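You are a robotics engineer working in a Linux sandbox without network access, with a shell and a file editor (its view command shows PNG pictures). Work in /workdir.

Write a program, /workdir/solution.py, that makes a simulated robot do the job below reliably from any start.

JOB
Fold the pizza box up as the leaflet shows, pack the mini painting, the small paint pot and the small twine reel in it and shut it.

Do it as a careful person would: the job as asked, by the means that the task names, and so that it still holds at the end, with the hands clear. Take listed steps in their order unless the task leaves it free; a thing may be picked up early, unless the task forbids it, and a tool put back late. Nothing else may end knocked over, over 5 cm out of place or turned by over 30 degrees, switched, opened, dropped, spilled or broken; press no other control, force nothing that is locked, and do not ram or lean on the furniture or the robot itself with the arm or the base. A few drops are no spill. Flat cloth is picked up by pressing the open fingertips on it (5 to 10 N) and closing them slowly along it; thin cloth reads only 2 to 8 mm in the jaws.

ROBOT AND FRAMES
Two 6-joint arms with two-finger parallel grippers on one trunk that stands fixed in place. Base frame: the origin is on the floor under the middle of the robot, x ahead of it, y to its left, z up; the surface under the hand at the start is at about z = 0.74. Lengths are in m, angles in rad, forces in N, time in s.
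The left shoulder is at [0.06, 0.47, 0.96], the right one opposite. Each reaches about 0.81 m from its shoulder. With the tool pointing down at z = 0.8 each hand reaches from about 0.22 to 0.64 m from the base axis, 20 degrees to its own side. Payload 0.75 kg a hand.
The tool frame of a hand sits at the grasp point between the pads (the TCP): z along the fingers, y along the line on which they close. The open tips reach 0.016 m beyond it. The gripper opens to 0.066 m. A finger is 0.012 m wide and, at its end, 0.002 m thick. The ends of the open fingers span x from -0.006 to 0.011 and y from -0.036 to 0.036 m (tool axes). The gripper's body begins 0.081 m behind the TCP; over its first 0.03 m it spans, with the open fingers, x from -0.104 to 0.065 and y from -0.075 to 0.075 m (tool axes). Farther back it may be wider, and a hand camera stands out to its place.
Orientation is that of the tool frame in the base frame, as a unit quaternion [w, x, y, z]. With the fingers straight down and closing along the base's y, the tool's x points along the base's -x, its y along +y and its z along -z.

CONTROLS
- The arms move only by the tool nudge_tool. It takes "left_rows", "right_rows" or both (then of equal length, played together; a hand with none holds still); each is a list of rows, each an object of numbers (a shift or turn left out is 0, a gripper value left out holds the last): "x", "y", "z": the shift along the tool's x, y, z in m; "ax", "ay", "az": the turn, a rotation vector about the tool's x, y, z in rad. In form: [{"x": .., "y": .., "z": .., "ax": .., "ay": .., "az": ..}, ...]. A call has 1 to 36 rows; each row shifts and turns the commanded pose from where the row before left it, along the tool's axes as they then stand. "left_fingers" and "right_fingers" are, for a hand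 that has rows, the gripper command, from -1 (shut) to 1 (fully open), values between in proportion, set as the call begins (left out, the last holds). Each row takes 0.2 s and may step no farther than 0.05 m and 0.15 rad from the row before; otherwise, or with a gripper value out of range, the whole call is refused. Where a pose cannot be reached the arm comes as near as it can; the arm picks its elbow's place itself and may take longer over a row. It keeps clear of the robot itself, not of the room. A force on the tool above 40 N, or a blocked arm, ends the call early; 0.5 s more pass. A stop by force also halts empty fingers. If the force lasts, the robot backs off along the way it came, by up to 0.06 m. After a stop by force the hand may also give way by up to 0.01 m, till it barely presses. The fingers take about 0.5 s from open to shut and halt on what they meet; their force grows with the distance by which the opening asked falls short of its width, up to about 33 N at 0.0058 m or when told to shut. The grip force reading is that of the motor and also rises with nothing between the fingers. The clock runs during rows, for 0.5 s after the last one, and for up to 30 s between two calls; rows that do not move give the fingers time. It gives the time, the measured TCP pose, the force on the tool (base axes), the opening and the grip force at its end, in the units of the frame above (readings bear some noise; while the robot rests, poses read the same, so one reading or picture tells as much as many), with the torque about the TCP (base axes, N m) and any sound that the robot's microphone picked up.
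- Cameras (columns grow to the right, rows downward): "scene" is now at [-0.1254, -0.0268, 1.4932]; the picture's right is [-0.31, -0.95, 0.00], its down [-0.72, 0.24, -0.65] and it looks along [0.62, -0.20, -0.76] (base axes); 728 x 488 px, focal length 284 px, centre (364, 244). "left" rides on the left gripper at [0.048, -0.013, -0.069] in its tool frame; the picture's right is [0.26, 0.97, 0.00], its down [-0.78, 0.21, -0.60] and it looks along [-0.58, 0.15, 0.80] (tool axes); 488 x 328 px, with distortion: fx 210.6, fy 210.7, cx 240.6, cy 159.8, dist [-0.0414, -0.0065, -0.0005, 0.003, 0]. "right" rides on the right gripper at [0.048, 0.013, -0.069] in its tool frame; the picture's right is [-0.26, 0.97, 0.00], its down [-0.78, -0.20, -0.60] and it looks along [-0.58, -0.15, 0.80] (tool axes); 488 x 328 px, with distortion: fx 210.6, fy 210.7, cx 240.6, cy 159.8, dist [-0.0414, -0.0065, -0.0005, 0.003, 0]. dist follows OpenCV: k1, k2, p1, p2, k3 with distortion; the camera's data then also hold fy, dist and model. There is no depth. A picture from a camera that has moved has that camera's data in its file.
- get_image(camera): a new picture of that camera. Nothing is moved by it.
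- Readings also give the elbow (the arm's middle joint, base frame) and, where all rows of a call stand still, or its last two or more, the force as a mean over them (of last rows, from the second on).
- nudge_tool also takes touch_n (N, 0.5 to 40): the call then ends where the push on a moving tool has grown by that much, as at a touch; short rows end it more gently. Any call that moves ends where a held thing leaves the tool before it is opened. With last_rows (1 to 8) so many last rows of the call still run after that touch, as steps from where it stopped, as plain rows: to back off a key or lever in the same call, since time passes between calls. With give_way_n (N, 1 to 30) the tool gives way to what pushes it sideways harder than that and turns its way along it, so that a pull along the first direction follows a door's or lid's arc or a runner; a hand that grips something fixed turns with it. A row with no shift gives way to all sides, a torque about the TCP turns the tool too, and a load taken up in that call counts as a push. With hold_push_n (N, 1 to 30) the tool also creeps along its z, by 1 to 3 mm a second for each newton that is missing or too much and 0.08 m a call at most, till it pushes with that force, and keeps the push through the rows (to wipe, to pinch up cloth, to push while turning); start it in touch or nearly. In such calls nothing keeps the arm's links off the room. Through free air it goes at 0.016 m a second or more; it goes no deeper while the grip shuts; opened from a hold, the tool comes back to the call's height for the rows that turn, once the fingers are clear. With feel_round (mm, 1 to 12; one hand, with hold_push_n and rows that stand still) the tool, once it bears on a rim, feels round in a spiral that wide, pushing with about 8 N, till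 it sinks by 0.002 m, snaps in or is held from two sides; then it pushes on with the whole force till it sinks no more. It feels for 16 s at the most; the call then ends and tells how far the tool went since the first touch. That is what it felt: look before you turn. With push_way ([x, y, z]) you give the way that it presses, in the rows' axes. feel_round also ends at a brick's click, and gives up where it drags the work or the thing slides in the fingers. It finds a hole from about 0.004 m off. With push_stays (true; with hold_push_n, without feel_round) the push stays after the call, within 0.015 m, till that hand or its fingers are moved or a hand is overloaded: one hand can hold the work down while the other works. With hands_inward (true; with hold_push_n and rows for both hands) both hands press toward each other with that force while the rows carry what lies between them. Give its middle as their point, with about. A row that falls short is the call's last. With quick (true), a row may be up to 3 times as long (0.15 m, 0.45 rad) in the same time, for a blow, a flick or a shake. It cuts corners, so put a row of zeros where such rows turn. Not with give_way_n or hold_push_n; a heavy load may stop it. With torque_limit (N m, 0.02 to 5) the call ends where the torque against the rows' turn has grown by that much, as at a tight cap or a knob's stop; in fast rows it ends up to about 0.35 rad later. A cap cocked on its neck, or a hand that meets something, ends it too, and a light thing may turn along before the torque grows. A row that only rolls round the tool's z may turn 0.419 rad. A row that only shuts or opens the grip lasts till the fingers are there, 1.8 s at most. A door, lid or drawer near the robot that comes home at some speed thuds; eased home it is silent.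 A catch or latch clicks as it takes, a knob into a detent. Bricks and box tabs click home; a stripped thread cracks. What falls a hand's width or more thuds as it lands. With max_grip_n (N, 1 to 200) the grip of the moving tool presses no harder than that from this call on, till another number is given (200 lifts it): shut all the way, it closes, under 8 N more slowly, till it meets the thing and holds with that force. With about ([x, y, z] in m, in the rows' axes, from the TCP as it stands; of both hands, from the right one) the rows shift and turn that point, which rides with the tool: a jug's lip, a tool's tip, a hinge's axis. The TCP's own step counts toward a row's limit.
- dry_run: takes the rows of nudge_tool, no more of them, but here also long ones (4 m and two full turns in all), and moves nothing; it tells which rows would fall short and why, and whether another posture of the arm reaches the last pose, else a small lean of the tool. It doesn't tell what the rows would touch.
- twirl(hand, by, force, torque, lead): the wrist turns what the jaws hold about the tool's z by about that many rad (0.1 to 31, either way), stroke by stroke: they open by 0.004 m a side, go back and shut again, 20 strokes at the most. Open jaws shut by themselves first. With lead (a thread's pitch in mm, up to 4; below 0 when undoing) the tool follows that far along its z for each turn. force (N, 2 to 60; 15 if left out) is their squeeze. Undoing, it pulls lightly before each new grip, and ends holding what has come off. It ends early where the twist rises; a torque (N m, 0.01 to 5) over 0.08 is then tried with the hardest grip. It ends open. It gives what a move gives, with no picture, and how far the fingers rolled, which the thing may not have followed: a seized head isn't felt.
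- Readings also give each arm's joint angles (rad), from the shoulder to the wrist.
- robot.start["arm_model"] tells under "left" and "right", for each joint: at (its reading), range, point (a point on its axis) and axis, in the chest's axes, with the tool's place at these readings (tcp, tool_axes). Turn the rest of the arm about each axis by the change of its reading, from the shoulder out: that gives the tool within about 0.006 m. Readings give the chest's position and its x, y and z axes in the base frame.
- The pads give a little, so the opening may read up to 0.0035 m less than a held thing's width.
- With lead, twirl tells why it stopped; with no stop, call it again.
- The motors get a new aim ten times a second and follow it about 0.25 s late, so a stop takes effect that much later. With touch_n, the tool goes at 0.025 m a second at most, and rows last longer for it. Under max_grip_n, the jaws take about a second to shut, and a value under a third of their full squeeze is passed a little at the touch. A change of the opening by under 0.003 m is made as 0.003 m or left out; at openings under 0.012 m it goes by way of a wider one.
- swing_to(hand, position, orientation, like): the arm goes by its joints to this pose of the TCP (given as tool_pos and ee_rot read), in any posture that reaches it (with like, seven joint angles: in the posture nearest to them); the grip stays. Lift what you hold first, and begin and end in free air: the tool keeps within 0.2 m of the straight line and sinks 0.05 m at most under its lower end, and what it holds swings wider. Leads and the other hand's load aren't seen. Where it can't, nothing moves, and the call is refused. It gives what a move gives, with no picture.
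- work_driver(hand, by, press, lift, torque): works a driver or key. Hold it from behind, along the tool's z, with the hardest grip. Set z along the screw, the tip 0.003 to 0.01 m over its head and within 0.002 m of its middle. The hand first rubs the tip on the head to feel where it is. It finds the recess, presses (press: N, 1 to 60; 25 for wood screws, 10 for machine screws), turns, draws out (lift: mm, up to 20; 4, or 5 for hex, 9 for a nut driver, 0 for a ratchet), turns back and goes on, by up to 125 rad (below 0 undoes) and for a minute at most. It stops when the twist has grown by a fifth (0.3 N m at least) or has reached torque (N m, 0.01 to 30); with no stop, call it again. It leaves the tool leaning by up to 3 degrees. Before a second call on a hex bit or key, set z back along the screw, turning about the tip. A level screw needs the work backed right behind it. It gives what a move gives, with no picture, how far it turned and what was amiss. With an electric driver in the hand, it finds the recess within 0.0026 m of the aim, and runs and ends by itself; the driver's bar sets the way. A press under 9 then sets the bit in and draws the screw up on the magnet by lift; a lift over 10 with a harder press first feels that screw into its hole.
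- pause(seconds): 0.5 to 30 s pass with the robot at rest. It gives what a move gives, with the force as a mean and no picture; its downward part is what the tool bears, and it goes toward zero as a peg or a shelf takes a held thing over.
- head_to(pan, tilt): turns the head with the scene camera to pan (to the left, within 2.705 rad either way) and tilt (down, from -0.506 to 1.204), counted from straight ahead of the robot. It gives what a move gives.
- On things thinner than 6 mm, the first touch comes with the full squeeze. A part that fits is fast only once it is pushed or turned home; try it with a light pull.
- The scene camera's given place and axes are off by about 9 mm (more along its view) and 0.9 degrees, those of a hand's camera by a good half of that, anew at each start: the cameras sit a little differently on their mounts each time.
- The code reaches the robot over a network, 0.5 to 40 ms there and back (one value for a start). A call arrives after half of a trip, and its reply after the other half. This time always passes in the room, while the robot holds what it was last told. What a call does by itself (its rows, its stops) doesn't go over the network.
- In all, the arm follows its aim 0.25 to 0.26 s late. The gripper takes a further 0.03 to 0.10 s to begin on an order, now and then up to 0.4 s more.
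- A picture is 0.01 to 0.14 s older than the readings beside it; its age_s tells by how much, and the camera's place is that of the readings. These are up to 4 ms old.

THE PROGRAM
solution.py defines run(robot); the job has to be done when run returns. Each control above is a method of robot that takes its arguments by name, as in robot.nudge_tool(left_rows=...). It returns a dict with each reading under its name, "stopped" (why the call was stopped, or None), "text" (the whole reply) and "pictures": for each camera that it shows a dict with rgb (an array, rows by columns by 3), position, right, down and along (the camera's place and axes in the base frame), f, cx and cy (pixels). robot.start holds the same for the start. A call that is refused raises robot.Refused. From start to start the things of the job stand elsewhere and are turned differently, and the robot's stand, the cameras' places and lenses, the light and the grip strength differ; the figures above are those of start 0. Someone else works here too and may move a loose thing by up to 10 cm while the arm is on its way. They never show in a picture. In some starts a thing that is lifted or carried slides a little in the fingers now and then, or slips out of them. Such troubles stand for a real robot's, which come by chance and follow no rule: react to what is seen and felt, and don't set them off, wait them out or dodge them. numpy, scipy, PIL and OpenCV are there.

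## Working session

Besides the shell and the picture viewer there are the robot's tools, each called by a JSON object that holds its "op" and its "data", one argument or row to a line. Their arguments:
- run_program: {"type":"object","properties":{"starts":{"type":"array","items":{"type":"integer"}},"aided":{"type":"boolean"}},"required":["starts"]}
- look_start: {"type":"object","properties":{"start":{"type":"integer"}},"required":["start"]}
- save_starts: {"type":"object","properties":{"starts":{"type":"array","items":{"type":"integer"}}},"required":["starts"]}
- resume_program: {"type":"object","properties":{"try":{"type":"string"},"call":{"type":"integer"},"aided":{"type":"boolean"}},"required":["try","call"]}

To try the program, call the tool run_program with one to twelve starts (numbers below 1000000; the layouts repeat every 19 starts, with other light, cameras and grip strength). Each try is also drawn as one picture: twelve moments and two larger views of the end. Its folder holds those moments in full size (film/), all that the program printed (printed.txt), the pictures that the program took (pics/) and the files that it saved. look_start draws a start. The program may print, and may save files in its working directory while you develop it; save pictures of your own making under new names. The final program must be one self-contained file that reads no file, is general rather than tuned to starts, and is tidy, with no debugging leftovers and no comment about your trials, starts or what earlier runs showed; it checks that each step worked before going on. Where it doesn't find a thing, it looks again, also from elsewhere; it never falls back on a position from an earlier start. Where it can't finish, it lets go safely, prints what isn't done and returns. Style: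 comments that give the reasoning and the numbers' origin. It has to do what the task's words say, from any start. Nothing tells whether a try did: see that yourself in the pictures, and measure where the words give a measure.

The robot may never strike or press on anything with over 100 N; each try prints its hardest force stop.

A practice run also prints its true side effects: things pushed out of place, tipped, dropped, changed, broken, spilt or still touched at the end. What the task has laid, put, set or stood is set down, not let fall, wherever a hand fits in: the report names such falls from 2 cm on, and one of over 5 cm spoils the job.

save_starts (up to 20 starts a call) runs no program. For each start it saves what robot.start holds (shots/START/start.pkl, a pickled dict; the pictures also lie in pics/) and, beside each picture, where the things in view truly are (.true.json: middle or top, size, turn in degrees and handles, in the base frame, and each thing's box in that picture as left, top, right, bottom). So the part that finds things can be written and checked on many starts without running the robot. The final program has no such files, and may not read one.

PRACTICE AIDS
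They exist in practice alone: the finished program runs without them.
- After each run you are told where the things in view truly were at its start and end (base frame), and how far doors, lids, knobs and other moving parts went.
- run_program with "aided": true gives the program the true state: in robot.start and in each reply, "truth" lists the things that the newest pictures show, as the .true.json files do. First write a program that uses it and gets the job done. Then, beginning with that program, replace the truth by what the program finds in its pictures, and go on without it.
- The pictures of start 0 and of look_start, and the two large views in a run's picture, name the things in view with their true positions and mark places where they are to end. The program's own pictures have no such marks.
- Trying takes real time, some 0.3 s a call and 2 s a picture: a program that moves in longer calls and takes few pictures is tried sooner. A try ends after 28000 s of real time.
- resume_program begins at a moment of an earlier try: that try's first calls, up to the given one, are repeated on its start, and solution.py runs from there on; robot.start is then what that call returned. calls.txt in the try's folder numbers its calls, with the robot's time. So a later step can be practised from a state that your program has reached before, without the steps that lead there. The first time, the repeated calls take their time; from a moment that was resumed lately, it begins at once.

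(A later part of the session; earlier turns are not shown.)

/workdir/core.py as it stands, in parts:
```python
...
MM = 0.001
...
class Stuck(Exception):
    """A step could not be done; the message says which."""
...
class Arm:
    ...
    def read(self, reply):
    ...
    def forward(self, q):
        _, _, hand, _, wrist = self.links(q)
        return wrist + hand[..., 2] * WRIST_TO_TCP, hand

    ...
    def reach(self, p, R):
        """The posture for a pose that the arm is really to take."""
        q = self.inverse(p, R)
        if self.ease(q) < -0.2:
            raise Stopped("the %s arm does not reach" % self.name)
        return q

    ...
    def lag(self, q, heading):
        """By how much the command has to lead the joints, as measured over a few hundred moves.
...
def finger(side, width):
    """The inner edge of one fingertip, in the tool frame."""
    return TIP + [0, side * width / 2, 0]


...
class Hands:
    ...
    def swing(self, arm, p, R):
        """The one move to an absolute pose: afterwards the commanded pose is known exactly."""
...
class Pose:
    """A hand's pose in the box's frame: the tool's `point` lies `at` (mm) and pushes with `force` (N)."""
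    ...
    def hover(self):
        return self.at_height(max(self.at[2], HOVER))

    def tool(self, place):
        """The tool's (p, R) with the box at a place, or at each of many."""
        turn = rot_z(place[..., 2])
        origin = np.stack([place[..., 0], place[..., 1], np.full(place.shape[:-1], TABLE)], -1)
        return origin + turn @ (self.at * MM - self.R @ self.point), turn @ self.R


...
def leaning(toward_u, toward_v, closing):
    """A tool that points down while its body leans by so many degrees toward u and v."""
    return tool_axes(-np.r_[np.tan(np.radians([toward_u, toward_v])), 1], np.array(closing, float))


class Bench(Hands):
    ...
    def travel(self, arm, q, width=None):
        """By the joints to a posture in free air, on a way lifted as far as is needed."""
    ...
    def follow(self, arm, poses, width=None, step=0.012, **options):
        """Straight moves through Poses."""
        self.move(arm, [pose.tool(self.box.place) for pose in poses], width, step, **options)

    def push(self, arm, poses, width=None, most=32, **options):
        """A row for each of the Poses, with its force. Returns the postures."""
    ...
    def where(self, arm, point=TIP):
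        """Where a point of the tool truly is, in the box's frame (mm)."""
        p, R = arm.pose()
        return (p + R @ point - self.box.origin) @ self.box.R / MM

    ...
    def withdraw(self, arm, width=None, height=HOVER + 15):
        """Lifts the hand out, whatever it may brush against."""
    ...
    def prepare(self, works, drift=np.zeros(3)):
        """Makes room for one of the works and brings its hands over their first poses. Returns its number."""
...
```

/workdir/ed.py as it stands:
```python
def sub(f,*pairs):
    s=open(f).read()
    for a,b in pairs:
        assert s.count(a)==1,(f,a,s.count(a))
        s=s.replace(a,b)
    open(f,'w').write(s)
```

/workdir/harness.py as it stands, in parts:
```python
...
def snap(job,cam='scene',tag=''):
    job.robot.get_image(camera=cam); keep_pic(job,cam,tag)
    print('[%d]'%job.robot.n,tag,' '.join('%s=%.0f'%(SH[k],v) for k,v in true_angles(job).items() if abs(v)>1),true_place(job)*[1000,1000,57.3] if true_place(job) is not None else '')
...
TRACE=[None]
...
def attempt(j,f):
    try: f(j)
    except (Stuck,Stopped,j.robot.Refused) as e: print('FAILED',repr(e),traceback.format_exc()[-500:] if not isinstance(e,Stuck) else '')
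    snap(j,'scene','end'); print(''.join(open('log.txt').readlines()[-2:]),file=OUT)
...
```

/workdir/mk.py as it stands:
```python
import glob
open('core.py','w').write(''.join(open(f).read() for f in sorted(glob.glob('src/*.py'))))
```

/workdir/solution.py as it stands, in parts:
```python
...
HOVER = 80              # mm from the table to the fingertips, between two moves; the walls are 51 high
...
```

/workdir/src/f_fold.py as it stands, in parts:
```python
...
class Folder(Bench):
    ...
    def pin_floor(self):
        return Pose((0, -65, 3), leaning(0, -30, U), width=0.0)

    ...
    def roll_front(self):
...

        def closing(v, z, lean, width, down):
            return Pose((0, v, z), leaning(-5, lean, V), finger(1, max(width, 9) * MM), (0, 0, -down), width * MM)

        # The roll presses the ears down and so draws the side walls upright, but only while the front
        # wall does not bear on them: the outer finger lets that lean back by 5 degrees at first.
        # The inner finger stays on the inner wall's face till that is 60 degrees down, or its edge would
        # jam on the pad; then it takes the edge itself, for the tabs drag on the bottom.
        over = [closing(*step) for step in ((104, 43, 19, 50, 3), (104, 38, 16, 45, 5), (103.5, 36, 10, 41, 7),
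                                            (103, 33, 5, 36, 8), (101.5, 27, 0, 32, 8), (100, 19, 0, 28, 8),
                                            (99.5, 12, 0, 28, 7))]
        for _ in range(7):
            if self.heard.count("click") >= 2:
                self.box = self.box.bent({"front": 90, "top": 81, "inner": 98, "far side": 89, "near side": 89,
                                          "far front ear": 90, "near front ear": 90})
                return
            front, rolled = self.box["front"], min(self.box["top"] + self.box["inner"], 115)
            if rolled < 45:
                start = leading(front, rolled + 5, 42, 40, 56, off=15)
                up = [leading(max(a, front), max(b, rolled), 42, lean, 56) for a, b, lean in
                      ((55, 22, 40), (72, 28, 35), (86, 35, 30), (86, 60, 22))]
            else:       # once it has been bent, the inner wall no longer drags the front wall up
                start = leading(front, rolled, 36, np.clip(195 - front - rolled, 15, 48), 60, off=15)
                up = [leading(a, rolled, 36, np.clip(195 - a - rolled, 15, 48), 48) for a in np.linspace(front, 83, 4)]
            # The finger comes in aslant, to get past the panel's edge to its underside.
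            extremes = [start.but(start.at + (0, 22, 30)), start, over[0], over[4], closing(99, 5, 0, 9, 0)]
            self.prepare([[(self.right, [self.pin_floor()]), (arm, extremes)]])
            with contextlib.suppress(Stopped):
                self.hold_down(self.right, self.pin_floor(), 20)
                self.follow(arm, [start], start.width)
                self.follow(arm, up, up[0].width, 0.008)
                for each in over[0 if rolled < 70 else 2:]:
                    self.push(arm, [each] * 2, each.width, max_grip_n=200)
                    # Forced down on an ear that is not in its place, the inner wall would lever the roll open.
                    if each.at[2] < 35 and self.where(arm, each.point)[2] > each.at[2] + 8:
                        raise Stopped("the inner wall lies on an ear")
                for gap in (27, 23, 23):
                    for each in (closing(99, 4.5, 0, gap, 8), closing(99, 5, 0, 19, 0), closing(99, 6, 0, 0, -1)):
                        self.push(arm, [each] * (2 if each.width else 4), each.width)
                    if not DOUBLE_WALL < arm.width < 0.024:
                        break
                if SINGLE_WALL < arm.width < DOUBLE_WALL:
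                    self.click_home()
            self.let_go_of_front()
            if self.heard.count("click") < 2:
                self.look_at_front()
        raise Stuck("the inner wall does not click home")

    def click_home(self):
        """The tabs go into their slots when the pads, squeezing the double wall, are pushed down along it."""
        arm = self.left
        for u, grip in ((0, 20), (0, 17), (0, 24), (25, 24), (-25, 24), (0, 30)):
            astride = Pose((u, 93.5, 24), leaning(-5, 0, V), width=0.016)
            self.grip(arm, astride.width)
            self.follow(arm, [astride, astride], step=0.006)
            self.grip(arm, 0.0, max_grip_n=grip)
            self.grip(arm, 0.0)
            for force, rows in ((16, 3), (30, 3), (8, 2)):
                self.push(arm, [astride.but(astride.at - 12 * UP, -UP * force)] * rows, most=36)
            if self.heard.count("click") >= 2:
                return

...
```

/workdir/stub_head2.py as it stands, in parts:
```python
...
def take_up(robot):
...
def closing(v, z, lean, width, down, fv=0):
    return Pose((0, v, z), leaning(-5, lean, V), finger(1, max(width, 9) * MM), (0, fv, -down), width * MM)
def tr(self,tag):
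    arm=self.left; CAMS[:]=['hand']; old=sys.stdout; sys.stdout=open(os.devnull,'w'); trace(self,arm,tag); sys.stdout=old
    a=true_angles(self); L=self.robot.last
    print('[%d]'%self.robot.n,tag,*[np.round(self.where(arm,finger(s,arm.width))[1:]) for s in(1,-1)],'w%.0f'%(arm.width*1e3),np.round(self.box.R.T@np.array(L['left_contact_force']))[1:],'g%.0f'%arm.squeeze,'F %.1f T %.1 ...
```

```bash
cd /workdir && grep -n "^def leaning" -A16 core.py; grep -n "^TIP\|^HOVER" core.py; python3 - <<'EOF'
head=open('stub_head2.py').read()
open('solution.py','w').write(head+'''
def high(self):
    arm = self.left; right=self.right
    def go(*steps):
        for s in steps:
            e=closing(*s)
            with contextlib.suppress(Stopped): self.push(arm,[e]*3,e.width,most=36,max_grip_n=200)
            tr(self,str(s))
            if self.heard.count('click')>=2: raise Stuck('clicked')
    def foot(v,z,f=0): return Pose((30,v,z),leaning(0,-35,U),force=(0,f,0),width=0.0)
    def rr(tag):
        tr(self,'right %s %s %s'%(tag,np.round(self.where(right)),np.round(self.box.R.T@np.array(self.robot.last['right_contact_force']))))
    self.withdraw(right,None,70); self.swing(right,*right.forward(right.joints+right.lag(right.joints,0)))
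    go((99,15,0,18,-2),(99,34,8,18,-2),(98.5,44,20,18,-2,-3),(98,44,35,18,0,-3),(98,44,50,18,0,-4),(98,39,50,18,8,-4))
    self.follow(right,[foot(-20,70),foot(40,26)]); rr('in')
    self.follow(right,[foot(78,20)],step=0.006); rr('78')
    self.push(right,[foot(84,18,7)]*3); rr('84')
    snap(self,'scene','both')
    go((97.5,36,50,18,18,-3),(97.5,34,50,18,28,-3),(97.5,32,50,18,30,-2),(97.5,30,50,18,30,-2),(97.5,28,50,18,30,-2))
    raise Stuck('enough')
def run(robot):
    j=take_up(robot)
    attempt(j,high)
''')
EOF
cp solution.py stub_click7.py
```

```text
1058:def leaning(toward_u, toward_v, closing):
1059-    """A tool that points down while its body leans by so many degrees toward u and v."""
1060-    return tool_axes(-np.r_[np.tan(np.radians([toward_u, toward_v])), 1], np.array(closing, float))
1061-
1062-
1063-class Bench(Hands):
1064-    """Knows where the box is, moves it where there is room, and brings the hands to it."""
1065-
1066-    def __init__(self, robot):
1067-        super().__init__(robot)
1068-        self.left, self.right = self.arms["left"], self.arms["right"]
1069-        self.box = self.room = self.scene_error = None
1070-        self.looked = None      # the arm that looked last, and its posture then
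1071-        self.pinned = None      # the arm that holds the box down, and the posture in which it does
1072-        self.doubts = []        # the states that the creases worked on may be in, till they have been seen
1073-        self.carrying = False
1074-
258:TIP = np.array([0.0027, 0.0, 0.017])    # middle of the fingertips in the tool frame
1017:HOVER = 80              # mm from the table to the fingertips, between two moves; the walls are 51 high
```

{"op": "resume_program", "data": {
  "try": "154_start1168",
  "call": 514,
  "aided": true
}}

```text
start 1168: the program ran to its end; ended at 715 s after 23 calls; force stops 0; side effects: kit box front is still touched; kit box inner is still touched; kit box back is still touched; kit box left side is still touched; kit box left back ear is still touched; picture: runs/162_start1168/film.png
truly, at the start (base frame, m): pizza box middle [0.257, -0.064, 0.741], turned -174.0 degrees; mini painting middle [0.389, 0.245, 0.752], turned 104.0 degrees; pizza box inside top [0.257, -0.066, 0.743], turned -174.0 degrees; small paint pot middle [0.477, 0.267, 0.754], turned 104.0 degrees; small twine reel middle [0.552, 0.286, 0.754], turned 104.0 degrees; pizza box left side middle [0.372, -0.052, 0.741], turned to 0.0 degrees (shut 90.0, open 0.0); pizza box left front ear middle [0.358, 0.07, 0.741], turned to -0.0 degrees (shut 90.0, open 0.0); pizza box front wall middle [0.244, 0.056, 0.741], turned to -0.0 degrees (shut 90.0, open 0.0); pizza box wall top middle [0.241, 0.083, 0.741], turned to -0.0 degrees (shut 90.0, open 0.0); pizza box left back ear middle [0.385, -0.171, 0.741], turned to 0.0 degrees (shut 90.0, open 0.0); pizza box inner wall middle [0.238, 0.11, 0.741], turned to 0.0 degrees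 (shut 90.0, open 0.0); pizza box back wall middle [0.27, -0.184, 0.741], turned to -0.0 degrees (shut 90.0, open 0.0); kit tray middle [0.467, 0.264, 0.745], turned 104.0 degrees; box leaflet middle [0.621, -0.154, 0.873], turned -95.0 degrees; pizza box left lid wing middle [0.389, -0.291, 0.741], turned to 0.0 degrees (shut 90.0, open 0.0); yellow t-shirt middle [0.465, 0.505, 0.762], its own corners (two of the hem, then the upper outer ends) [[0.515, 0.529, 0.743], [0.461, 0.499, 0.742], [0.432, 0.567, 0.741], [0.509, 0.39, 0.741]], the middle of its top edge [0.419, 0.47, 0.742], 22% lying open
truly, at the end (base frame, m): pizza box middle [0.364, -0.093, 0.771], turned -170.0 degrees; mini painting middle [0.389, 0.245, 0.752], turned 104.0 degrees; pizza box inside top [0.364, -0.095, 0.773], turned -170.0 degrees; small paint pot middle [0.477, 0.267, 0.754], turned 104.0 degrees; pizza box front wall middle [0.346, 0.005, 0.768], turned to 88.9 degrees (shut 90.0, open 0.0); pizza box inner wall middle [0.348, -0.006, 0.779], turned to 120.3 degrees (shut 90.0, open 0.0); pizza box wall top middle [0.346, 0.011, 0.794], turned to 35.2 degrees (shut 90.0, open 0.0); pizza box left side middle [0.454, -0.071, 0.791], turned to 88.5 degrees (shut 90.0, open 0.0); pizza box left back ear middle [0.457, -0.136, 0.81], turned to 161.5 degrees (shut 90.0, open 0.0); pizza box left front ear middle [0.408, 0.013, 0.767], turned to 89.5 degrees (shut 90.0, open 0.0); pizza box back wall middle [0.385, -0.208, 0.798], turned to -13.8 degrees (shut 90.0, open 0.0); pizza box right side middle [0.273, -0.103, 0.797], turned to 88.6 degrees (shut 90.0, open 0.0); pizza box right back ear middle [0.316, -0.185, 0.822], turned to 91.5 degrees (shut 90.0, open 0.0); box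 leaflet middle [0.623, -0.153, 0.873], turned -95.0 degrees; pizza box left lid wing middle [0.51, -0.307, 0.799], turned to 0.1 degrees (shut 90.0, open 0.0); pizza box lid middle [0.405, -0.322, 0.803], turned to 0.1 degrees (shut 90.0, open 0.0)
truly, parts that move: pizza box left side turns from 90 (shut) to 0 (open) degrees: 0 at the start, 0 to 88.5 on the way, 88.5 at the end; pizza box left front ear turns from 90 (shut) to 0 (open) degrees: -0 at the start, -0 to 89.5 on the way, 89.5 at the end; pizza box front wall turns from 90 (shut) to 0 (open) degrees: -0 at the start, -0 to 90.6 on the way, 88.9 at the end; pizza box wall top turns from 90 (shut) to 0 (open) degrees: -0 at the start, -0 to 59.5 on the way, 35.2 at the end; pizza box left back ear turns from 90 (shut) to 0 (open) degrees: 0 at the start, 0 to 161.5 on the way, 161.5 at the end; pizza box inner wall turns from 90 (shut) to 0 (open) degrees: 0 at the start, 0 to 121.1 on the way, 120.3 at the end; pizza box back wall turns from 90 (shut) to 0 (open) degrees: -0 at the start, -17 to 0.5 on the way, -13.8 at the end; pizza box left lid wing turns from 90 (shut) to 0 (open) degrees: 0 at the start, 0 to 0.2 on the way, 0.1 at the end

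[537] end fS=88 nS=89 fBE=162 nBE=92 F=89 T=35 I=120 B=-14 nW=1 [364. -93.  10.]
```

```bash
cd /workdir && cp core.py solution.py; tail -n +6 $(ls runs/*_start1168/log.txt | tail -1) | cut -c1-170
```

```text
   resync r [-10.  -9. -21.]
[523] (99, 15, 0, 18, -2) [98. 12.] [82. 12.] w16 [ 2. -4.] g3 F 89.9 T 51.8 I 117.5 S 87.8 87.8
[525] (99, 34, 8, 18, -2) [103.  27.] [86. 29.] w17 [-12.  -5.] g3 F 90.0 T 51.4 I 118.8 S 87.8 87.8
[527] (98.5, 44, 20, 18, -2, -3) [94. 37.] [75. 45.] w21 [-6. -6.] g16 F 89.5 T 50.8 I 115.4 S 87.9 87.9
[529] (98, 44, 35, 18, 0, -3) [102.  18.] [81. 31.] w25 [-12. -15.] g33 F 88.9 T 47.4 I 113.4 S 88.0 87.9
[531] (98, 44, 50, 18, 0, -4) [102.  22.] [79. 48.] w35 [-3. -4.] g33 F 86.9 T 44.5 I 102.3 S 88.0 88.0
[533] (98, 39, 50, 18, 8, -4) [102.  19.] [79. 45.] w35 [ 0. -2.] g33 F 87.1 T 44.4 I 103.5 S 88.2 88.2
[535] right in [70. 20. 38.] [ -1. -16.  18.] [107.  16.] [91. 34.] w24 [ 6. -1.] g34 F 89.0 T 38.6 I 118.9 S 88.5 88.5
   [536] STOPPED stopped in row 7 (right hand): the arm was blocked; the commanded pose is now the measured one @ 
FAILED Stopped('stopped in row 7 (right hand): the arm was blocked; the commanded pose is now the measured one') ^^^^^^^^^^^^^^^^^^^^
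  File "/workdir/harness.py", line 84, in play
    try: return super().play(arm,*a,**k)
                ~~~~~~~~~~~~^^^^^^^^^^^^
  File "/workdir/core.py", line 1181, in play
    return super().play(arm, postures, width, **options)
           ~~~~~~~~~~~~^^^^^^^^^^^^^^^^^^^^^^^^^^^^^^^^^
  File "/workdir/core.py", line 499, in play
    raise Stopped(reply["stopped"])
core.Stopped: stopped in row 7 (right hand): the arm was blocked; the commanded pose is now the measured one

[537] end fS=88 nS=89 fBE=162 nBE=92 F=89 T=35 I=120 B=-14 nW=1 [364. -93.  10.]
```

```bash
cd /workdir && python3 - <<'EOF'
s=open('stub_click7.py').read()
line="    self.withdraw(right,None,70); self.swing(right,*right.forward(right.joints+right.lag(right.joints,0)))\n"
s=s.replace(line,'')
s=s.replace("(98,39,50,18,8,-4))\n","(98,39,50,18,8,-4),(98,37,50,18,15,-4))\n"+line.replace('70','85'))
s=s.replace("[foot(-20,70),foot(40,26)]","[foot(-20,60),foot(40,26)]")
open('solution.py','w').write(s); open('stub_click7.py','w').write(s)
EOF
```

```text
(no output)
```

{"op": "resume_program", "data": {
  "try": "154_start1168",
  "call": 514,
  "aided": true
}}

```text
start 1168: the program ran to its end; ended at 719 s after 34 calls; force stops 0; side effects: kit box front is still touched; kit box roll is still touched; kit box inner is still touched; kit box left back ear is still touched; picture: runs/163_start1168/film.png
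truly, at the start (base frame, m): pizza box middle [0.257, -0.064, 0.741], turned -174.0 degrees; mini painting middle [0.389, 0.245, 0.752], turned 104.0 degrees; pizza box inside top [0.257, -0.066, 0.743], turned -174.0 degrees; small paint pot middle [0.477, 0.267, 0.754], turned 104.0 degrees; small twine reel middle [0.552, 0.286, 0.754], turned 104.0 degrees; pizza box left side middle [0.372, -0.052, 0.741], turned to 0.0 degrees (shut 90.0, open 0.0); pizza box left front ear middle [0.358, 0.07, 0.741], turned to -0.0 degrees (shut 90.0, open 0.0); pizza box front wall middle [0.244, 0.056, 0.741], turned to -0.0 degrees (shut 90.0, open 0.0); pizza box wall top middle [0.241, 0.083, 0.741], turned to -0.0 degrees (shut 90.0, open 0.0); pizza box left back ear middle [0.385, -0.171, 0.741], turned to 0.0 degrees (shut 90.0, open 0.0); pizza box inner wall middle [0.238, 0.11, 0.741], turned to 0.0 degrees (shut 90.0, open 0.0); pizza box back wall middle [0.27, -0.184, 0.741], turned to -0.0 degrees (shut 90.0, open 0.0); kit tray middle [0.467, 0.264, 0.745], turned 104.0 degrees; box leaflet middle [0.621, -0.154, 0.873], turned -95.0 degrees; pizza box left lid wing middle [0.389, -0.291, 0.741], turned to 0.0 degrees (shut 90.0, open 0.0); yellow t-shirt middle [0.465, 0.505, 0.762], its own corners (two of the hem, then the upper outer ends) [[0.515, 0.529, 0.743], [0.461, 0.499, 0.742], [0.432, 0.567, 0.741], [0.509, 0.39, 0.741]], the middle of its top edge [0.419, 0.47, 0.742], 22% lying open
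truly, at the end (base frame, m): pizza box middle [0.342, -0.105, 0.75], turned 177.0 degrees; mini painting middle [0.389, 0.245, 0.752], turned 104.0 degrees; pizza box inside top [0.342, -0.106, 0.752], turned 177.0 degrees; small paint pot middle [0.477, 0.267, 0.754], turned 104.0 degrees; pizza box wall top middle [0.348, -0.008, 0.79], turned to 80.7 degrees (shut 90.0, open 0.0); pizza box front wall middle [0.348, -0.006, 0.765], turned to 89.6 degrees (shut 90.0, open 0.0); pizza box inner wall middle [0.347, -0.013, 0.767], turned to 99.7 degrees (shut 90.0, open 0.0); pizza box left side middle [0.434, -0.108, 0.774], turned to 88.8 degrees (shut 90.0, open 0.0); pizza box right side middle [0.25, -0.097, 0.774], turned to 88.8 degrees (shut 90.0, open 0.0); pizza box left back ear middle [0.402, -0.198, 0.783], turned to 92.4 degrees (shut 90.0, open 0.0); pizza box right back ear middle [0.272, -0.191, 0.783], turned to 91.7 degrees (shut 90.0, open 0.0); pizza box back wall middle [0.335, -0.225, 0.76], turned to -2.7 degrees (shut 90.0, open 0.0); box leaflet middle [0.623, -0.154, 0.873], turned -95.0 degrees; kit tray middle [0.467, 0.264, 0.745], turned 104.0 degrees; pizza box lid middle [0.328, -0.34, 0.763], turned to -1.6 degrees (shut 90.0, open 0.0); pizza box left lid wing middle [0.434, -0.35, 0.763], turned to 0.1 degrees (shut 90.0, open 0.0)
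truly, parts that move: pizza box left side turns from 90 (shut) to 0 (open) degrees: 0 at the start, 0 to 88.8 on the way, 88.8 at the end; pizza box left front ear turns from 90 (shut) to 0 (open) degrees: -0 at the start, -0 to -0 on the way, -0 at the end; pizza box front wall turns from 90 (shut) to 0 (open) degrees: -0 at the start, -0 to 90.7 on the way, 89.6 at the end; pizza box wall top turns from 90 (shut) to 0 (open) degrees: -0 at the start, -0 to 80.7 on the way, 80.7 at the end; pizza box left back ear turns from 90 (shut) to 0 (open) degrees: 0 at the start, 0 to 92.4 on the way, 92.4 at the end; pizza box inner wall turns from 90 (shut) to 0 (open) degrees: 0 at the start, 0 to 121.1 on the way, 99.7 at the end; pizza box back wall turns from 90 (shut) to 0 (open) degrees: -0 at the start, -2.7 to 0.5 on the way, -2.7 at the end; pizza box left lid wing turns from 90 (shut) to 0 (open) degrees: 0 at the start, 0 to 0.1 on the way, 0.1 at the end
FAILED Stuck('clicked') 
[548] end fS=89 nS=89 fBE=92 nBE=92 F=90 T=81 I=100 B=-3 L=-2 [ 342. -105.   -3.]
```

```bash
cd /workdir && cp core.py solution.py; tail -n +6 $(ls runs/*_start1168/log.txt | tail -1) | cut -c1-170
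```

```text
[521] (99, 15, 0, 18, -2) [99.  9.] [82.  9.] w18 [-3. -5.] g2 F 89.9 T 49.0 I 118.6 S 87.8 87.7
[523] (99, 34, 8, 18, -2) [100.  25.] [82. 27.] w18 [-13.  -7.] g3 F 89.2 T 43.6 I 115.2 S 87.7 87.7
[525] (98.5, 44, 20, 18, -2, -3) [99. 32.] [82. 39.] w18 [-9. -9.] g5 F 88.4 T 41.0 I 106.0 S 86.5 86.4
[527] (98, 44, 35, 18, 0, -3) [100.  34.] [84. 44.] w18 [-6. -7.] g5 F 87.6 T 39.9 I 101.3 S 86.3 86.3
   [528] STOPPED stopped in row 4 (left hand): the held thing left the tool; the commanded pose is now the measured one @ 
[530] (98, 44, 50, 18, 0, -4) [98. 41.] [86. 55.] w18 [ 2. -2.] g2 F 90.4 T 30.9 I 76.1 S 86.0 85.2
[532] (98, 39, 50, 18, 8, -4) [97. 35.] [84. 50.] w20 [12. 15.] g9 F 90.7 T 46.3 I 84.5 S 85.9 85.1
[534] (98, 37, 50, 18, 15, -4) [96. 34.] [83. 49.] w20 [ 5. 16.] g10 F 90.7 T 47.5 I 84.8 S 85.9 85.2
   resync r [-1. -2. -1.]
[538] right in [31. 41. 25.] [-4. -5.  3.] [96. 34.] [83. 49.] w20 [ 3. 15.] g10 F 90.6 T 48.0 I 84.8 S 85.9 85.3
[540] right 78 [34. 71. 16.] [ -7. -13.   5.] [98. 33.] [85. 48.] w20 [ 7. 17.] g10 F 89.3 T 49.9 I 102.7 S 86.2 86.0
[542] right 84 [41. 81. 23.] [ -5. -18.   6.] [99. 33.] [86. 48.] w20 [ 7. 17.] g8 F 89.2 T 54.4 I 110.1 S 87.0 87.0
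[543] both fS=87 nS=87 fBE=92 nBE=92 F=89 T=55 I=110 B=-2 [ 341. -106.   -3.]
[545] (97.5, 36, 50, 18, 18, -3) [100.  31.] [87. 46.] w20 [ 8. 19.] g10 F 90.4 T 62.6 I 117.0 S 88.0 88.0
   [546] heard: click, click @ 
[547] (97.5, 34, 50, 18, 28, -3) [101.  29.] [87. 44.] w20 [ 7. 28.] g15 F 89.6 T 80.7 I 99.7 S 88.8 88.8
FAILED Stuck('clicked') 
[548] end fS=89 nS=89 fBE=92 nBE=92 F=90 T=81 I=100 B=-3 L=-2 [ 342. -105.   -3.]
```

```bash
cd /workdir && sed -n '/^class Pose/,/^def leaning/p' core.py | head -48; sed -n '/    def prepare(/,/    def approach/p' core.py | head -75; sed -n '/    def work(/,/^def run/p' core.py; sed -n 250,256p src/f_fold.py
```

```text
class Pose:
    """A hand's pose in the box's frame: the tool's `point` lies `at` (mm) and pushes with `force` (N)."""

    def __init__(self, at, R, point=TIP, force=(0, 0, 0), width=OPEN):
        self.at, self.R, self.point = np.array(at, float), R, point
        self.force, self.width = np.array(force, float), width

    def but(self, at=None, force=(0, 0, 0)):
        return Pose(self.at if at is None else at, self.R, self.point, force, self.width)

    def at_height(self, z):
        return self.but(np.r_[self.at[:2], z])

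    def hover(self):
        return self.at_height(max(self.at[2], HOVER))

    def tool(self, place):
        """The tool's (p, R) with the box at a place, or at each of many."""
        turn = rot_z(place[..., 2])
        origin = np.stack([place[..., 0], place[..., 1], np.full(place.shape[:-1], TABLE)], -1)
        return origin + turn @ (self.at * MM - self.R @ self.point), turn @ self.R


def blended(poses, step):
    """The Poses after the first, with more of them in between, so that they lie `step` m apart at most."""
    path = []
    for a, b in zip(poses, poses[1:]):
        steps = between((a.at * MM, a.R), (b.at * MM, b.R), step)
        for k, (_, R) in enumerate(steps, 1):
            at, point, force = (x + (y - x) * k / len(steps)
                                for x, y in ((a.at, b.at), (a.point, b.point), (a.force, b.force)))
            path.append(Pose(at, R, point, force, b.width))
    return path


def leaning(toward_u, toward_v, closing):
    def prepare(self, works, drift=np.zeros(3)):
        """Makes room for one of the works and brings its hands over their first poses. Returns its number."""
        for attempt in range(7):
            if attempt < 4 and self.make_room(works, drift):
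                continue
            room = self.rooms(works, drift)
            if room.max() < -0.012:
                raise Stuck("there is no room to work in")
            chosen = int(np.argmax(np.minimum(room, AMPLE)))
            first = {}
            for arm, poses in works[chosen]:
                first.setdefault(arm, poses[0])
            for arm in self.arms.values():
                if arm not in first:
                    self.park(arm)
            for arm, pose in first.items():
                self.approach(arm, pose, pose.width)
            if self.rooms(works, drift)[chosen] > min(room[chosen], ROOMY) - 0.004:     # else it has been moved
                return chosen
        raise Stuck("the box does not stay where it is put")


# ---------------------------------------------------------------- folding

# The creases spring back: bent to an angle they come to rest at about 0.55 of it, less 5 degrees.
# So each has to be bent nearly double to stay upright.

FLAT = 4        # degrees below which a panel's edge is as good as on the table


class Pinch:
    """Folds a panel up with one hand: one fingertip pins the card inside the crease, the other takes the edge.

    The hand tilts about the inner fingertip. Lengths are in mm, angles in degrees."""

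    # Where to take each panel: a point of its crease, the way to its edge, and its width.
    PANELS = {"far side": ((91.6, 0, 3), U, 48), "near side": ((-91.6, 0, 3), -U, 48),
              "far wing": ((87, -250, 3), U, 40), "near wing": ((-87, -250, 3), -U, 40),
              "flap": ((0, -327.4, 3), -V, 40.2)}

    def __init__(self, bench, name, side):
        self.bench, self.arm, self.side = bench, bench.right, side
        self.crease, self.out, self.length = self.PANELS[name]
        self.anchor = self.inside(18)
        self.tilt, self.eased = 0.0, 0.0

    def inside(self, by):
        return self.crease - self.out * (by + 2)        # the fingertip is 2 mm thick

    def pose(self, tilt, width, force=(0, 0, 0), anchor=None):
        R = tool_axes(self.out * sind(tilt) - UP * cosd(tilt), -self.side * (self.out * cosd(tilt) + UP * sind(tilt)))
        at = self.anchor if anchor is None else anchor
        return Pose(at, R, finger(self.side, (width + 4) * MM), force, width * MM)

    def extremes(self):
        near, far = self.inside(13), self.inside(self.length + 2)
        return [self.pose(0, 66, anchor=near), self.pose(-4, 66, anchor=near), self.pose(25, 50, anchor=near),
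                self.pose(50, 50, anchor=near), self.pose(50, 15, anchor=near), self.pose(36, 20, anchor=far)]

    @property
    def width(self):
        return self.arm.width / MM

    def land(self, inside, tilt, width, force):
        self.anchor, self.tilt, self.eased = self.inside(inside), tilt, 0.0
        pose = self.pose(tilt, width)
        self.bench.follow(self.arm, [pose.at_height(70), pose.at_height(9)], pose.width, max_grip_n=200)
        self.bench.push(self.arm, [pose.but(force=-UP * f) for f in np.linspace(3, 0.7 * force, 3)], most=26)
        self.settle()

    def settle(self):
        """Takes the spot that the inner fingertip has come to as its own."""
        self.anchor = self.bench.landed(self.arm, self.pose(self.tilt, self.width), 4).at

    def step(self, tilt, width, opening, grip, down, inward=0.0, rate=5.0, rows=1, most=31):
    def work(self, steps):
        """Does the steps in their order, each with three tries. Returns the names of those not done."""
        for k, (name, step) in enumerate(steps):
            for attempt in range(3):
                try:
                    if attempt and self.scene_error is not None:
                        self.look()
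                    step()
                    print("Done after %.0f s: %s" % (self.time, name))
                    break
                except (Stuck, Stopped, self.robot.Refused) as trouble:
                    print("Trouble with %s: %s" % (name, trouble))
                    self.stand_clear()
            else:
                return [name for name, _ in steps[k:]]
        self.stand_clear()
        return []


def run(robot):
        self.look(self.left, [{"front": front, "top": rolled * 0.55, "inner": rolled * 0.45}
                              for front in range(0, 96, 6) for rolled in (0, 10, 20, 32, 46, 62, 80, 100, 125, 175)
                              if rolled <= 2 * front + 10])

    def pin_floor(self):
        return Pose((0, -65, 3), leaning(0, -30, U), width=0.0)
```

```bash
cd /workdir && python3 - <<'EOF'
from ed import sub
sub('src/f_fold.py',
('''        def closing(v, z, lean, width, down):
            return Pose((0, v, z), leaning(-5, lean, V), finger(1, max(width, 9) * MM), (0, 0, -down), width * MM)

''',''),
('''                                            (99.5, 12, 0, 28, 7))]
        for _ in range(7):
            if self.heard.count("click") >= 2:
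''','''                                            (99.5, 12, 0, 28, 7))]
        two_handed = False      # the two ways to seat the tabs take turns
        for _ in range(7):
            if self.clicked():
'''),
('''            self.prepare([[(self.right, [self.pin_floor()]), (arm, extremes)]])
''','''            helping = [(self.right, SHUTTING), (arm, ONTO_RIDGE[-1:])] if two_handed else []
            self.prepare([[(self.right, [self.pin_floor()]), (arm, extremes)] + helping])
'''),
('''                    self.click_home()
            self.let_go_of_front()
            if self.heard.count("click") < 2:
''','''                    seat = self.press_home if two_handed else self.click_home
                    two_handed = not two_handed
                    seat()
            self.let_go_of_front()
            if not self.clicked():
'''),
('''    def click_home(self):
''','''    def clicked(self):
        """Whether both tabs of the inner wall have been heard to go home."""
        return self.heard.count("click") >= 2

    def click_home(self):
'''),
('''            if self.heard.count("click") >= 2:
                return

    def let_go_of_front''','''            if self.clicked():
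                return

    def press_home(self):
        """Where the roll has bent mostly in its inner crease, the pads' friction cannot bend the outer one.

        Then the right hand holds the inner wall shut, and the left presses on the roll's ridge, with up to 30 N."""
        left, right = self.left, self.right
        for each in ONTO_RIDGE:
            self.push(left, [each] * 3, each.width, max_grip_n=200)
        self.withdraw(right)        # only now that the left holds the box down
        self.travel(right, right.reach(*SHUTTING[0].tool(self.box.place)))
        try:
            self.follow(right, SHUTTING[1:4], step=0.008)
            for each in SHUTTING[4:]:
                self.push(right, [each] * 3)
            for z, down in ((36, 18), (34, 28), (32, 30), (30, 30)):
                if not self.clicked():
                    self.push(left, [closing(97.5, z, 50, 18, down, 5)] * 3, most=36)
            self.push(left, [closing(98, 37, 50, 18, 6, 3)] * 3)
        finally:
            self.follow(right, SHUTTING[2::-1] + [self.pin_floor().hover()])

    def let_go_of_front'''))
EOF
grep -n "^def on_roll" -A22 src/f_fold.py; grep -n 'count("click")' src/*.py
```

```text
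145:def on_roll(front, rolled, out):
146-    """The point `out` mm from the roll on the inner wall's outside, the roll's two creases sharing `rolled`."""
147-    return (np.array([0, 96.4, 1.5]) + 48.2 * toward(front) + 6 * toward(front + rolled / 2)
148-            + out * toward(front + rolled) + 1.5 * toward(front + rolled - 90))
149-
150-
151-def on_lid(back, lid, out, off=0.0):
152-    """The point `out` mm from the lid's crease and `off` mm from the card's middle toward its outside."""
153-    return (np.array([0, -96.5, 1.5]) + 48 * toward(180 - back) + out * toward(180 - back - lid)
154-            + off * toward(270 - back - lid))
155-
156-
157-def pitched(axis):
158-    """A tool that closes in the box's (v, z) plane, its body lying toward(axis) from its tips."""
159-    return tool_axes(-toward(axis), toward(axis - 90))
160-
161-
162-SINGLE_WALL, DOUBLE_WALL = 0.0055, 0.013    # the jaws read 8 mm on the rolled front wall: the bounds of that
163-
164-
165-class Folder(Bench):
166-    """The leaflet's steps. Each is tried, looked at, and tried again where it fell short."""
167-
src/f_fold.py:347:        return self.heard.count("click") >= 2
```

```bash
cd /workdir && python3 - <<'EOF'
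from ed import sub
sub('src/f_fold.py',
('''SINGLE_WALL, DOUBLE_WALL = 0.0055, 0.013    # the jaws read 8 mm on the rolled front wall: the bounds of that
''','''def closing(v, z, lean, width, down, inward=0):
    """The left jaws astride the roll, placed by their outer fingertip."""
    return Pose((0, v, z), leaning(-5, lean, V), finger(1, max(width, 9) * MM), (0, -inward, -down), width * MM)


SINGLE_WALL, DOUBLE_WALL = 0.0055, 0.013    # the jaws read 8 mm on the rolled front wall: the bounds of that

# The left hand leans out till its inner pad lies on the roll's ridge (v 91, z 54); its outer finger keeps the
# front wall upright. The inner wall then stands out by some 45 degrees, its edge at v 57, z 22.
ONTO_RIDGE = [closing(v, z, lean, 18, down, inward) for v, z, lean, down, inward in (
    (99, 15, 0, -2, 0), (99, 34, 8, -2, 0), (98.5, 44, 20, -2, 3), (98, 44, 35, 0, 3), (98, 44, 50, 0, 4),
    (98, 39, 50, 8, 4), (98, 37, 50, 15, 5))]
# The right fingertips sweep that wall shut from above its edge, and end at its foot, holding the box down too.
SHUTTING = [Pose((0, v, z), leaning(0, -30, U), force=(0, forward, -down), width=0.0) for v, z, forward, down in (
    (-20, HOVER, 0, 0), (40, 30, 0, 0), (62, 22, 0, 0), (76, 15, 0, 0), (83, 8, 8, 4), (84, 3, 8, 10))]
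'''))
EOF
python3 mk.py; python3 - <<'EOF'
head=open('/workdir/stub_head2.py').read()
head=head[:head.index('def closing')]+head[head.index('def tr('):]
head+='''
def traced():
    def t(j,a,tag):
        tr(j,'%s r%s %s z%.0f'%(a.name[0],np.round(j.where(j.right)),np.round(j.box.R.T@np.array(j.robot.last['right_contact_force'])),(j.robot.truth['pizza box']['centre'][2]-0.741)*1e3))
    import harness; harness.trace=t; TRACE[0]=lambda a,c:'press_home' in c or 'let_go_of_front' in c
'''
open('/workdir/stub_head3.py','w').write(head)
open('/workdir/solution.py','w').write(head+'''
def run(robot):
    j=take_up(robot); traced()
    def f(j):
        j.press_home(); j.let_go_of_front(); print('clicked',j.clicked())
    attempt(j,f)
''')
EOF
```

```text
(no output)
```

{"op": "resume_program", "data": {
  "try": "154_start1168",
  "call": 514,
  "aided": true
}}

```text
start 1168: the program ran to its end; ended at 734 s after 50 calls; force stops 0; side effects: none; picture: runs/164_start1168/film.png
truly, at the start (base frame, m): pizza box middle [0.257, -0.064, 0.741], turned -174.0 degrees; mini painting middle [0.389, 0.245, 0.752], turned 104.0 degrees; pizza box inside top [0.257, -0.066, 0.743], turned -174.0 degrees; small paint pot middle [0.477, 0.267, 0.754], turned 104.0 degrees; small twine reel middle [0.552, 0.286, 0.754], turned 104.0 degrees; pizza box left side middle [0.372, -0.052, 0.741], turned to 0.0 degrees (shut 90.0, open 0.0); pizza box left front ear middle [0.358, 0.07, 0.741], turned to -0.0 degrees (shut 90.0, open 0.0); pizza box front wall middle [0.244, 0.056, 0.741], turned to -0.0 degrees (shut 90.0, open 0.0); pizza box wall top middle [0.241, 0.083, 0.741], turned to -0.0 degrees (shut 90.0, open 0.0); pizza box left back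 ear middle [0.385, -0.171, 0.741], turned to 0.0 degrees (shut 90.0, open 0.0); pizza box inner wall middle [0.238, 0.11, 0.741], turned to 0.0 degrees (shut 90.0, open 0.0); pizza box back wall middle [0.27, -0.184, 0.741], turned to -0.0 degrees (shut 90.0, open 0.0); kit tray middle [0.467, 0.264, 0.745], turned 104.0 degrees; box leaflet middle [0.621, -0.154, 0.873], turned -95.0 degrees; pizza box left lid wing middle [0.389, -0.291, 0.741], turned to 0.0 degrees (shut 90.0, open 0.0); yellow t-shirt middle [0.465, 0.505, 0.762], its own corners (two of the hem, then the upper outer ends) [[0.515, 0.529, 0.743], [0.461, 0.499, 0.742], [0.432, 0.567, 0.741], [0.509, 0.39, 0.741]], the middle of its top edge [0.419, 0.47, 0.742], 22% lying open
truly, at the end (base frame, m): pizza box middle [0.328, -0.124, 0.741], turned 173.0 degrees; mini painting middle [0.389, 0.245, 0.752], turned 104.0 degrees; pizza box inside top [0.328, -0.126, 0.743], turned 173.0 degrees; small paint pot middle [0.477, 0.267, 0.754], turned 104.0 degrees; small twine reel middle [0.552, 0.286, 0.754], turned 104.0 degrees; pizza box inner wall middle [0.341, -0.021, 0.795], turned to 67.7 degrees (shut 90.0, open 0.0); pizza box wall top middle [0.344, 0.001, 0.783], turned to 37.5 degrees (shut 90.0, open 0.0); pizza box left back ear middle [0.382, -0.224, 0.767], turned to 92.3 degrees (shut 90.0, open 0.0); pizza box front wall middle [0.342, -0.014, 0.761], turned to 51.9 degrees (shut 90.0, open 0.0); pizza box right back ear middle [0.25, -0.207, 0.768], turned to 91.6 degrees (shut 90.0, open 0.0); pizza box right front ear middle [0.276, -0.023, 0.768], turned to 88.5 degrees (shut 90.0, open 0.0); pizza box back wall middle [0.312, -0.244, 0.741], turned to 0.0 degrees (shut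 90.0, open 0.0); pizza box left side middle [0.42, -0.136, 0.766], turned to 85.9 degrees (shut 90.0, open 0.0); pizza box right side middle [0.235, -0.112, 0.766], turned to 85.1 degrees (shut 90.0, open 0.0); pizza box lid middle [0.297, -0.359, 0.741], turned to -0.0 degrees (shut 90.0, open 0.0); pizza box left lid wing middle [0.402, -0.376, 0.742], turned to 0.1 degrees (shut 90.0, open 0.0)
truly, parts that move: pizza box left side turns from 90 (shut) to 0 (open) degrees: 0 at the start, 0 to 88.2 on the way, 85.9 at the end; pizza box left front ear turns from 90 (shut) to 0 (open) degrees: -0 at the start, -0 to -0 on the way, -0 at the end; pizza box front wall turns from 90 (shut) to 0 (open) degrees: -0 at the start, -0 to 90.7 on the way, 51.9 at the end; pizza box wall top turns from 90 (shut) to 0 (open) degrees: -0 at the start, -0 to 68 on the way, 37.5 at the end; pizza box left back ear turns from 90 (shut) to 0 (open) degrees: 0 at the start, 0 to 92.4 on the way, 92.3 at the end; pizza box inner wall turns from 90 (shut) to 0 (open) degrees: 0 at the start, 0 to 121.1 on the way, 67.7 at the end; pizza box back wall turns from 90 (shut) to 0 (open) degrees: -0 at the start, -2 to 1.5 on the way, 0 at the end; pizza box left lid wing turns from 90 (shut) to 0 (open) degrees: 0 at the start, 0 to 0.1 on the way, 0.1 at the end
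clicked False
[564] end fS=86 nS=85 fBE=92 nBE=92 F=52 T=38 I=68 [ 328. -124.   -7.]
```

```bash
cd /workdir && cp old/core_152.py solution.py; tail -n +6 $(ls runs/*_start1168/log.txt | tail -1) | cut -c1-150
```

```text
[521] l r[  5. -65.   5.] [-1. -0. 24.] z0 [99.  9.] [82.  9.] w18 [-3. -5.] g2 F 89.9 T 49.0 I 118.6 S 87.8 87.7
[523] l r[  5. -65.   5.] [-2. -1. 27.] z0 [100.  24.] [82. 27.] w18 [-13.  -7.] g3 F 89.3 T 43.7 I 115.7 S 87.7 87.7
[525] l r[  5. -65.   5.] [-2. -2. 27.] z0 [100.  32.] [82. 38.] w18 [-9. -9.] g5 F 88.4 T 40.8 I 106.2 S 86.8 86.4
[527] l r[  5. -65.   5.] [-3. -1. 26.] z1 [100.  34.] [84. 44.] w18 [-5. -7.] g5 F 87.7 T 39.7 I 101.4 S 86.2 86.2
   [528] STOPPED stopped in row 4 (left hand): the held thing left the tool; the commanded pose is now the measured one @ press_home:1798
[530] l r[  5. -65.   5.] [-2. -3.  4.] z0 [97. 41.] [86. 55.] w18 [ 0. -4.] g3 F 90.6 T 30.3 I 75.7 S 86.0 85.2
[532] l r[  5. -65.   5.] [-1. -2.  2.] z0 [97. 35.] [84. 50.] w19 [12. 15.] g9 F 90.7 T 46.0 I 84.4 S 86.0 85.2
[534] l r[  5. -65.   5.] [-1. -2.  2.] z0 [96. 34.] [84. 49.] w20 [ 8. 16.] g10 F 90.7 T 48.1 I 84.6 S 86.0 85.2
[536] r r[  3. -67.  81.] [ 0.  1. -5.] z0 [96. 34.] [83. 49.] w20 [ 5. 16.] g10 F 90.7 T 48.3 I 84.6 S 86.0 85.3
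   resync r [-1. -2. -1.]
[539] r r[ -2. -17.  80.] [-5. -4.  2.] z0 [96. 34.] [83. 49.] w20 [ 6. 15.] g9 F 90.7 T 48.3 I 84.6 S 86.0 85.3
[541] r r[-0. 71. 15.] [-10. -17.  10.] z0 [97. 33.] [85. 48.] w20 [ 8. 16.] g9 F 89.1 T 51.5 I 104.7 S 86.3 86.0
[543] r r[ 4. 78.  6.] [ -5. -20.   6.] z0 [98. 33.] [85. 48.] w20 [ 6. 15.] g8 F 89.6 T 57.9 I 112.4 S 87.3 87.3
[545] r r[-5. 85.  5.] [ -3. -14.  14.] z2 [98. 32.] [85. 47.] w20 [ 5. 15.] g9 F 90.4 T 61.9 I 117.7 S 88.0 88.0
[547] l r[-5. 85.  4.] [ -2. -15.  13.] z3 [97. 32.] [84. 47.] w20 [ 7. 20.] g11 F 90.4 T 61.6 I 117.9 S 88.0 88.0
[549] l r[-5. 85.  4.] [ -3. -13.  13.] z1 [98. 30.] [84. 46.] w21 [ 5. 28.] g17 F 90.2 T 65.6 I 114.3 S 88.1 88.1
[551] l r[-5. 85.  4.] [ -1. -14.  12.] z1 [98. 30.] [84. 46.] w21 [ 5. 31.] g18 F 90.1 T 66.7 I 113.2 S 88.2 88.2
[553] l r[-4. 85.  4.] [ -2. -15.  13.] z1 [98. 30.] [84. 46.] w21 [ 6. 32.] g18 F 90.1 T 67.6 I 112.3 S 88.2 88.2
[555] l r[-11.  90.   5.] [-4. -8. 10.] z1 [104.  31.] [90. 46.] w20 [-4. -4.] g15 F 90.0 T 68.0 I 112.0 S 88.2 88.2
[557] r r[ -1. -67.  80.] [ 5.  4. -4.] z4 [101.  35.] [89. 50.] w19 [-3. -1.] g4 F 85.0 T 50.8 I 84.7 S 87.7 87.7
[559] l r[ -1. -67.  80.] [ 4.  5. -5.] z1 [109.  40.] [43. 40.] w66 [8. 0.] g0 F 85.0 T 37.5 I 67.8 S 85.9 85.1
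[561] l r[ -1. -67.  80.] [ 4.  3. -4.] z5 [110. 106.] [ 44. 105.] w66 [-2. -5.] g0 F 85.0 T 37.5 I 67.7 S 85.9 85.1
[563] r r[  2. -66.  90.] [ 0.  1. -6.] z0 [109. 106.] [ 43. 106.] w66 [-1. -4.] g0 F 85.0 T 37.5 I 67.7 S 85.9 85.1
clicked False
[564] end fS=86 nS=85 fBE=92 nBE=92 F=52 T=38 I=68 [ 328. -124.   -7.]
```

```bash
cd /workdir && python3 - <<'EOF'
from ed import sub
sub('src/f_fold.py',
('''# The right fingertips sweep that wall shut from above its edge, and end at its foot, holding the box down too.
''','''# The right fingertips sweep that wall shut from above its edge, and stay clear of the floor to sink along with it.
'''),
('(76, 15, 0, 0), (83, 8, 8, 4), (84, 3, 8, 10))]','(78, 20, 0, 0), (84, 18, 7, 2), (84, 14, 7, 4))]'))
EOF
python3 mk.py; cp stub_head3.py solution.py; cat >> solution.py <<'EOF'

def run(robot):
    j=take_up(robot); traced()
    def f(j):
        j.press_home(); j.let_go_of_front(); print('clicked',j.clicked())
    attempt(j,f)
EOF
cp solution.py stub_click8.py
```

```text
(no output)
```

{"op": "resume_program", "data": {
  "try": "154_start1168",
  "call": 514,
  "aided": true
}}

```text
start 1168: the program ran to its end; ended at 734 s after 50 calls; force stops 0; side effects: none; picture: runs/165_start1168/film.png
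truly, at the start (base frame, m): pizza box middle [0.257, -0.064, 0.741], turned -174.0 degrees; mini painting middle [0.389, 0.245, 0.752], turned 104.0 degrees; pizza box inside top [0.257, -0.066, 0.743], turned -174.0 degrees; small paint pot middle [0.477, 0.267, 0.754], turned 104.0 degrees; small twine reel middle [0.552, 0.286, 0.754], turned 104.0 degrees; pizza box left side middle [0.372, -0.052, 0.741], turned to 0.0 degrees (shut 90.0, open 0.0); pizza box left front ear middle [0.358, 0.07, 0.741], turned to -0.0 degrees (shut 90.0, open 0.0); pizza box front wall middle [0.244, 0.056, 0.741], turned to -0.0 degrees (shut 90.0, open 0.0); pizza box wall top middle [0.241, 0.083, 0.741], turned to -0.0 degrees (shut 90.0, open 0.0); pizza box left back ear middle [0.385, -0.171, 0.741], turned to 0.0 degrees (shut 90.0, open 0.0); pizza box inner wall middle [0.238, 0.11, 0.741], turned to 0.0 degrees (shut 90.0, open 0.0); pizza box back wall middle [0.27, -0.184, 0.741], turned to -0.0 degrees (shut 90.0, open 0.0); kit tray middle [0.467, 0.264, 0.745], turned 104.0 degrees; box leaflet middle [0.621, -0.154, 0.873], turned -95.0 degrees; pizza box left lid wing middle [0.389, -0.291, 0.741], turned to 0.0 degrees (shut 90.0, open 0.0); yellow t-shirt middle [0.465, 0.505, 0.762], its own corners (two of the hem, then the upper outer ends) [[0.515, 0.529, 0.743], [0.461, 0.499, 0.742], [0.432, 0.567, 0.741], [0.509, 0.39, 0.741]], the middle of its top edge [0.419, 0.47, 0.742], 22% lying open
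truly, at the end (base frame, m): pizza box middle [0.332, -0.105, 0.742], turned 174.0 degrees; mini painting middle [0.389, 0.245, 0.752], turned 104.0 degrees; pizza box inside top [0.331, -0.107, 0.743], turned 174.0 degrees; small paint pot middle [0.477, 0.267, 0.754], turned 104.0 degrees; small twine reel middle [0.552, 0.286, 0.754], turned 104.0 degrees; pizza box wall top middle [0.341, -0.012, 0.79], turned to 76.2 degrees (shut 90.0, open 0.0); pizza box inner wall middle [0.341, -0.016, 0.767], turned to 102.7 degrees (shut 90.0, open 0.0); pizza box left back ear middle [0.387, -0.204, 0.766], turned to 92.4 degrees (shut 90.0, open 0.0); pizza box front wall middle [0.342, -0.009, 0.766], turned to 89.6 degrees (shut 90.0, open 0.0); pizza box right back ear middle [0.257, -0.191, 0.766], turned to 91.6 degrees (shut 90.0, open 0.0); pizza box back wall middle [0.319, -0.226, 0.742], turned to -0.0 degrees (shut 90.0, open 0.0); pizza box right front ear middle [0.279, -0.006, 0.766], turned to 89.6 degrees (shut 90.0, open 0.0); pizza box left side middle [0.423, -0.115, 0.766], turned to 88.6 degrees (shut 90.0, open 0.0); pizza box right side middle [0.24, -0.096, 0.766], turned to 88.6 degrees (shut 90.0, open 0.0); pizza box lid middle [0.307, -0.34, 0.741], turned to 0.0 degrees (shut 90.0, open 0.0); pizza box left lid wing middle [0.412, -0.355, 0.742], turned to 0.2 degrees (shut 90.0, open 0.0)
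truly, parts that move: pizza box left side turns from 90 (shut) to 0 (open) degrees: 0 at the start, 0 to 88.7 on the way, 88.6 at the end; pizza box left front ear turns from 90 (shut) to 0 (open) degrees: -0 at the start, -0 to -0 on the way, -0 at the end; pizza box front wall turns from 90 (shut) to 0 (open) degrees: -0 at the start, -0 to 90.7 on the way, 89.6 at the end; pizza box wall top turns from 90 (shut) to 0 (open) degrees: -0 at the start, -0 to 79 on the way, 76.2 at the end; pizza box left back ear turns from 90 (shut) to 0 (open) degrees: 0 at the start, 0 to 92.4 on the way, 92.4 at the end; pizza box inner wall turns from 90 (shut) to 0 (open) degrees: 0 at the start, 0 to 121.1 on the way, 102.7 at the end; pizza box back wall turns from 90 (shut) to 0 (open) degrees: -0 at the start, -2.6 to 0.6 on the way, -0 at the end; pizza box left lid wing turns from 90 (shut) to 0 (open) degrees: 0 at the start, 0 to 0.2 on the way, 0.2 at the end
clicked False
[564] end fS=89 nS=89 fBE=92 nBE=92 F=90 T=76 I=103 [ 332. -105.   -6.]
```

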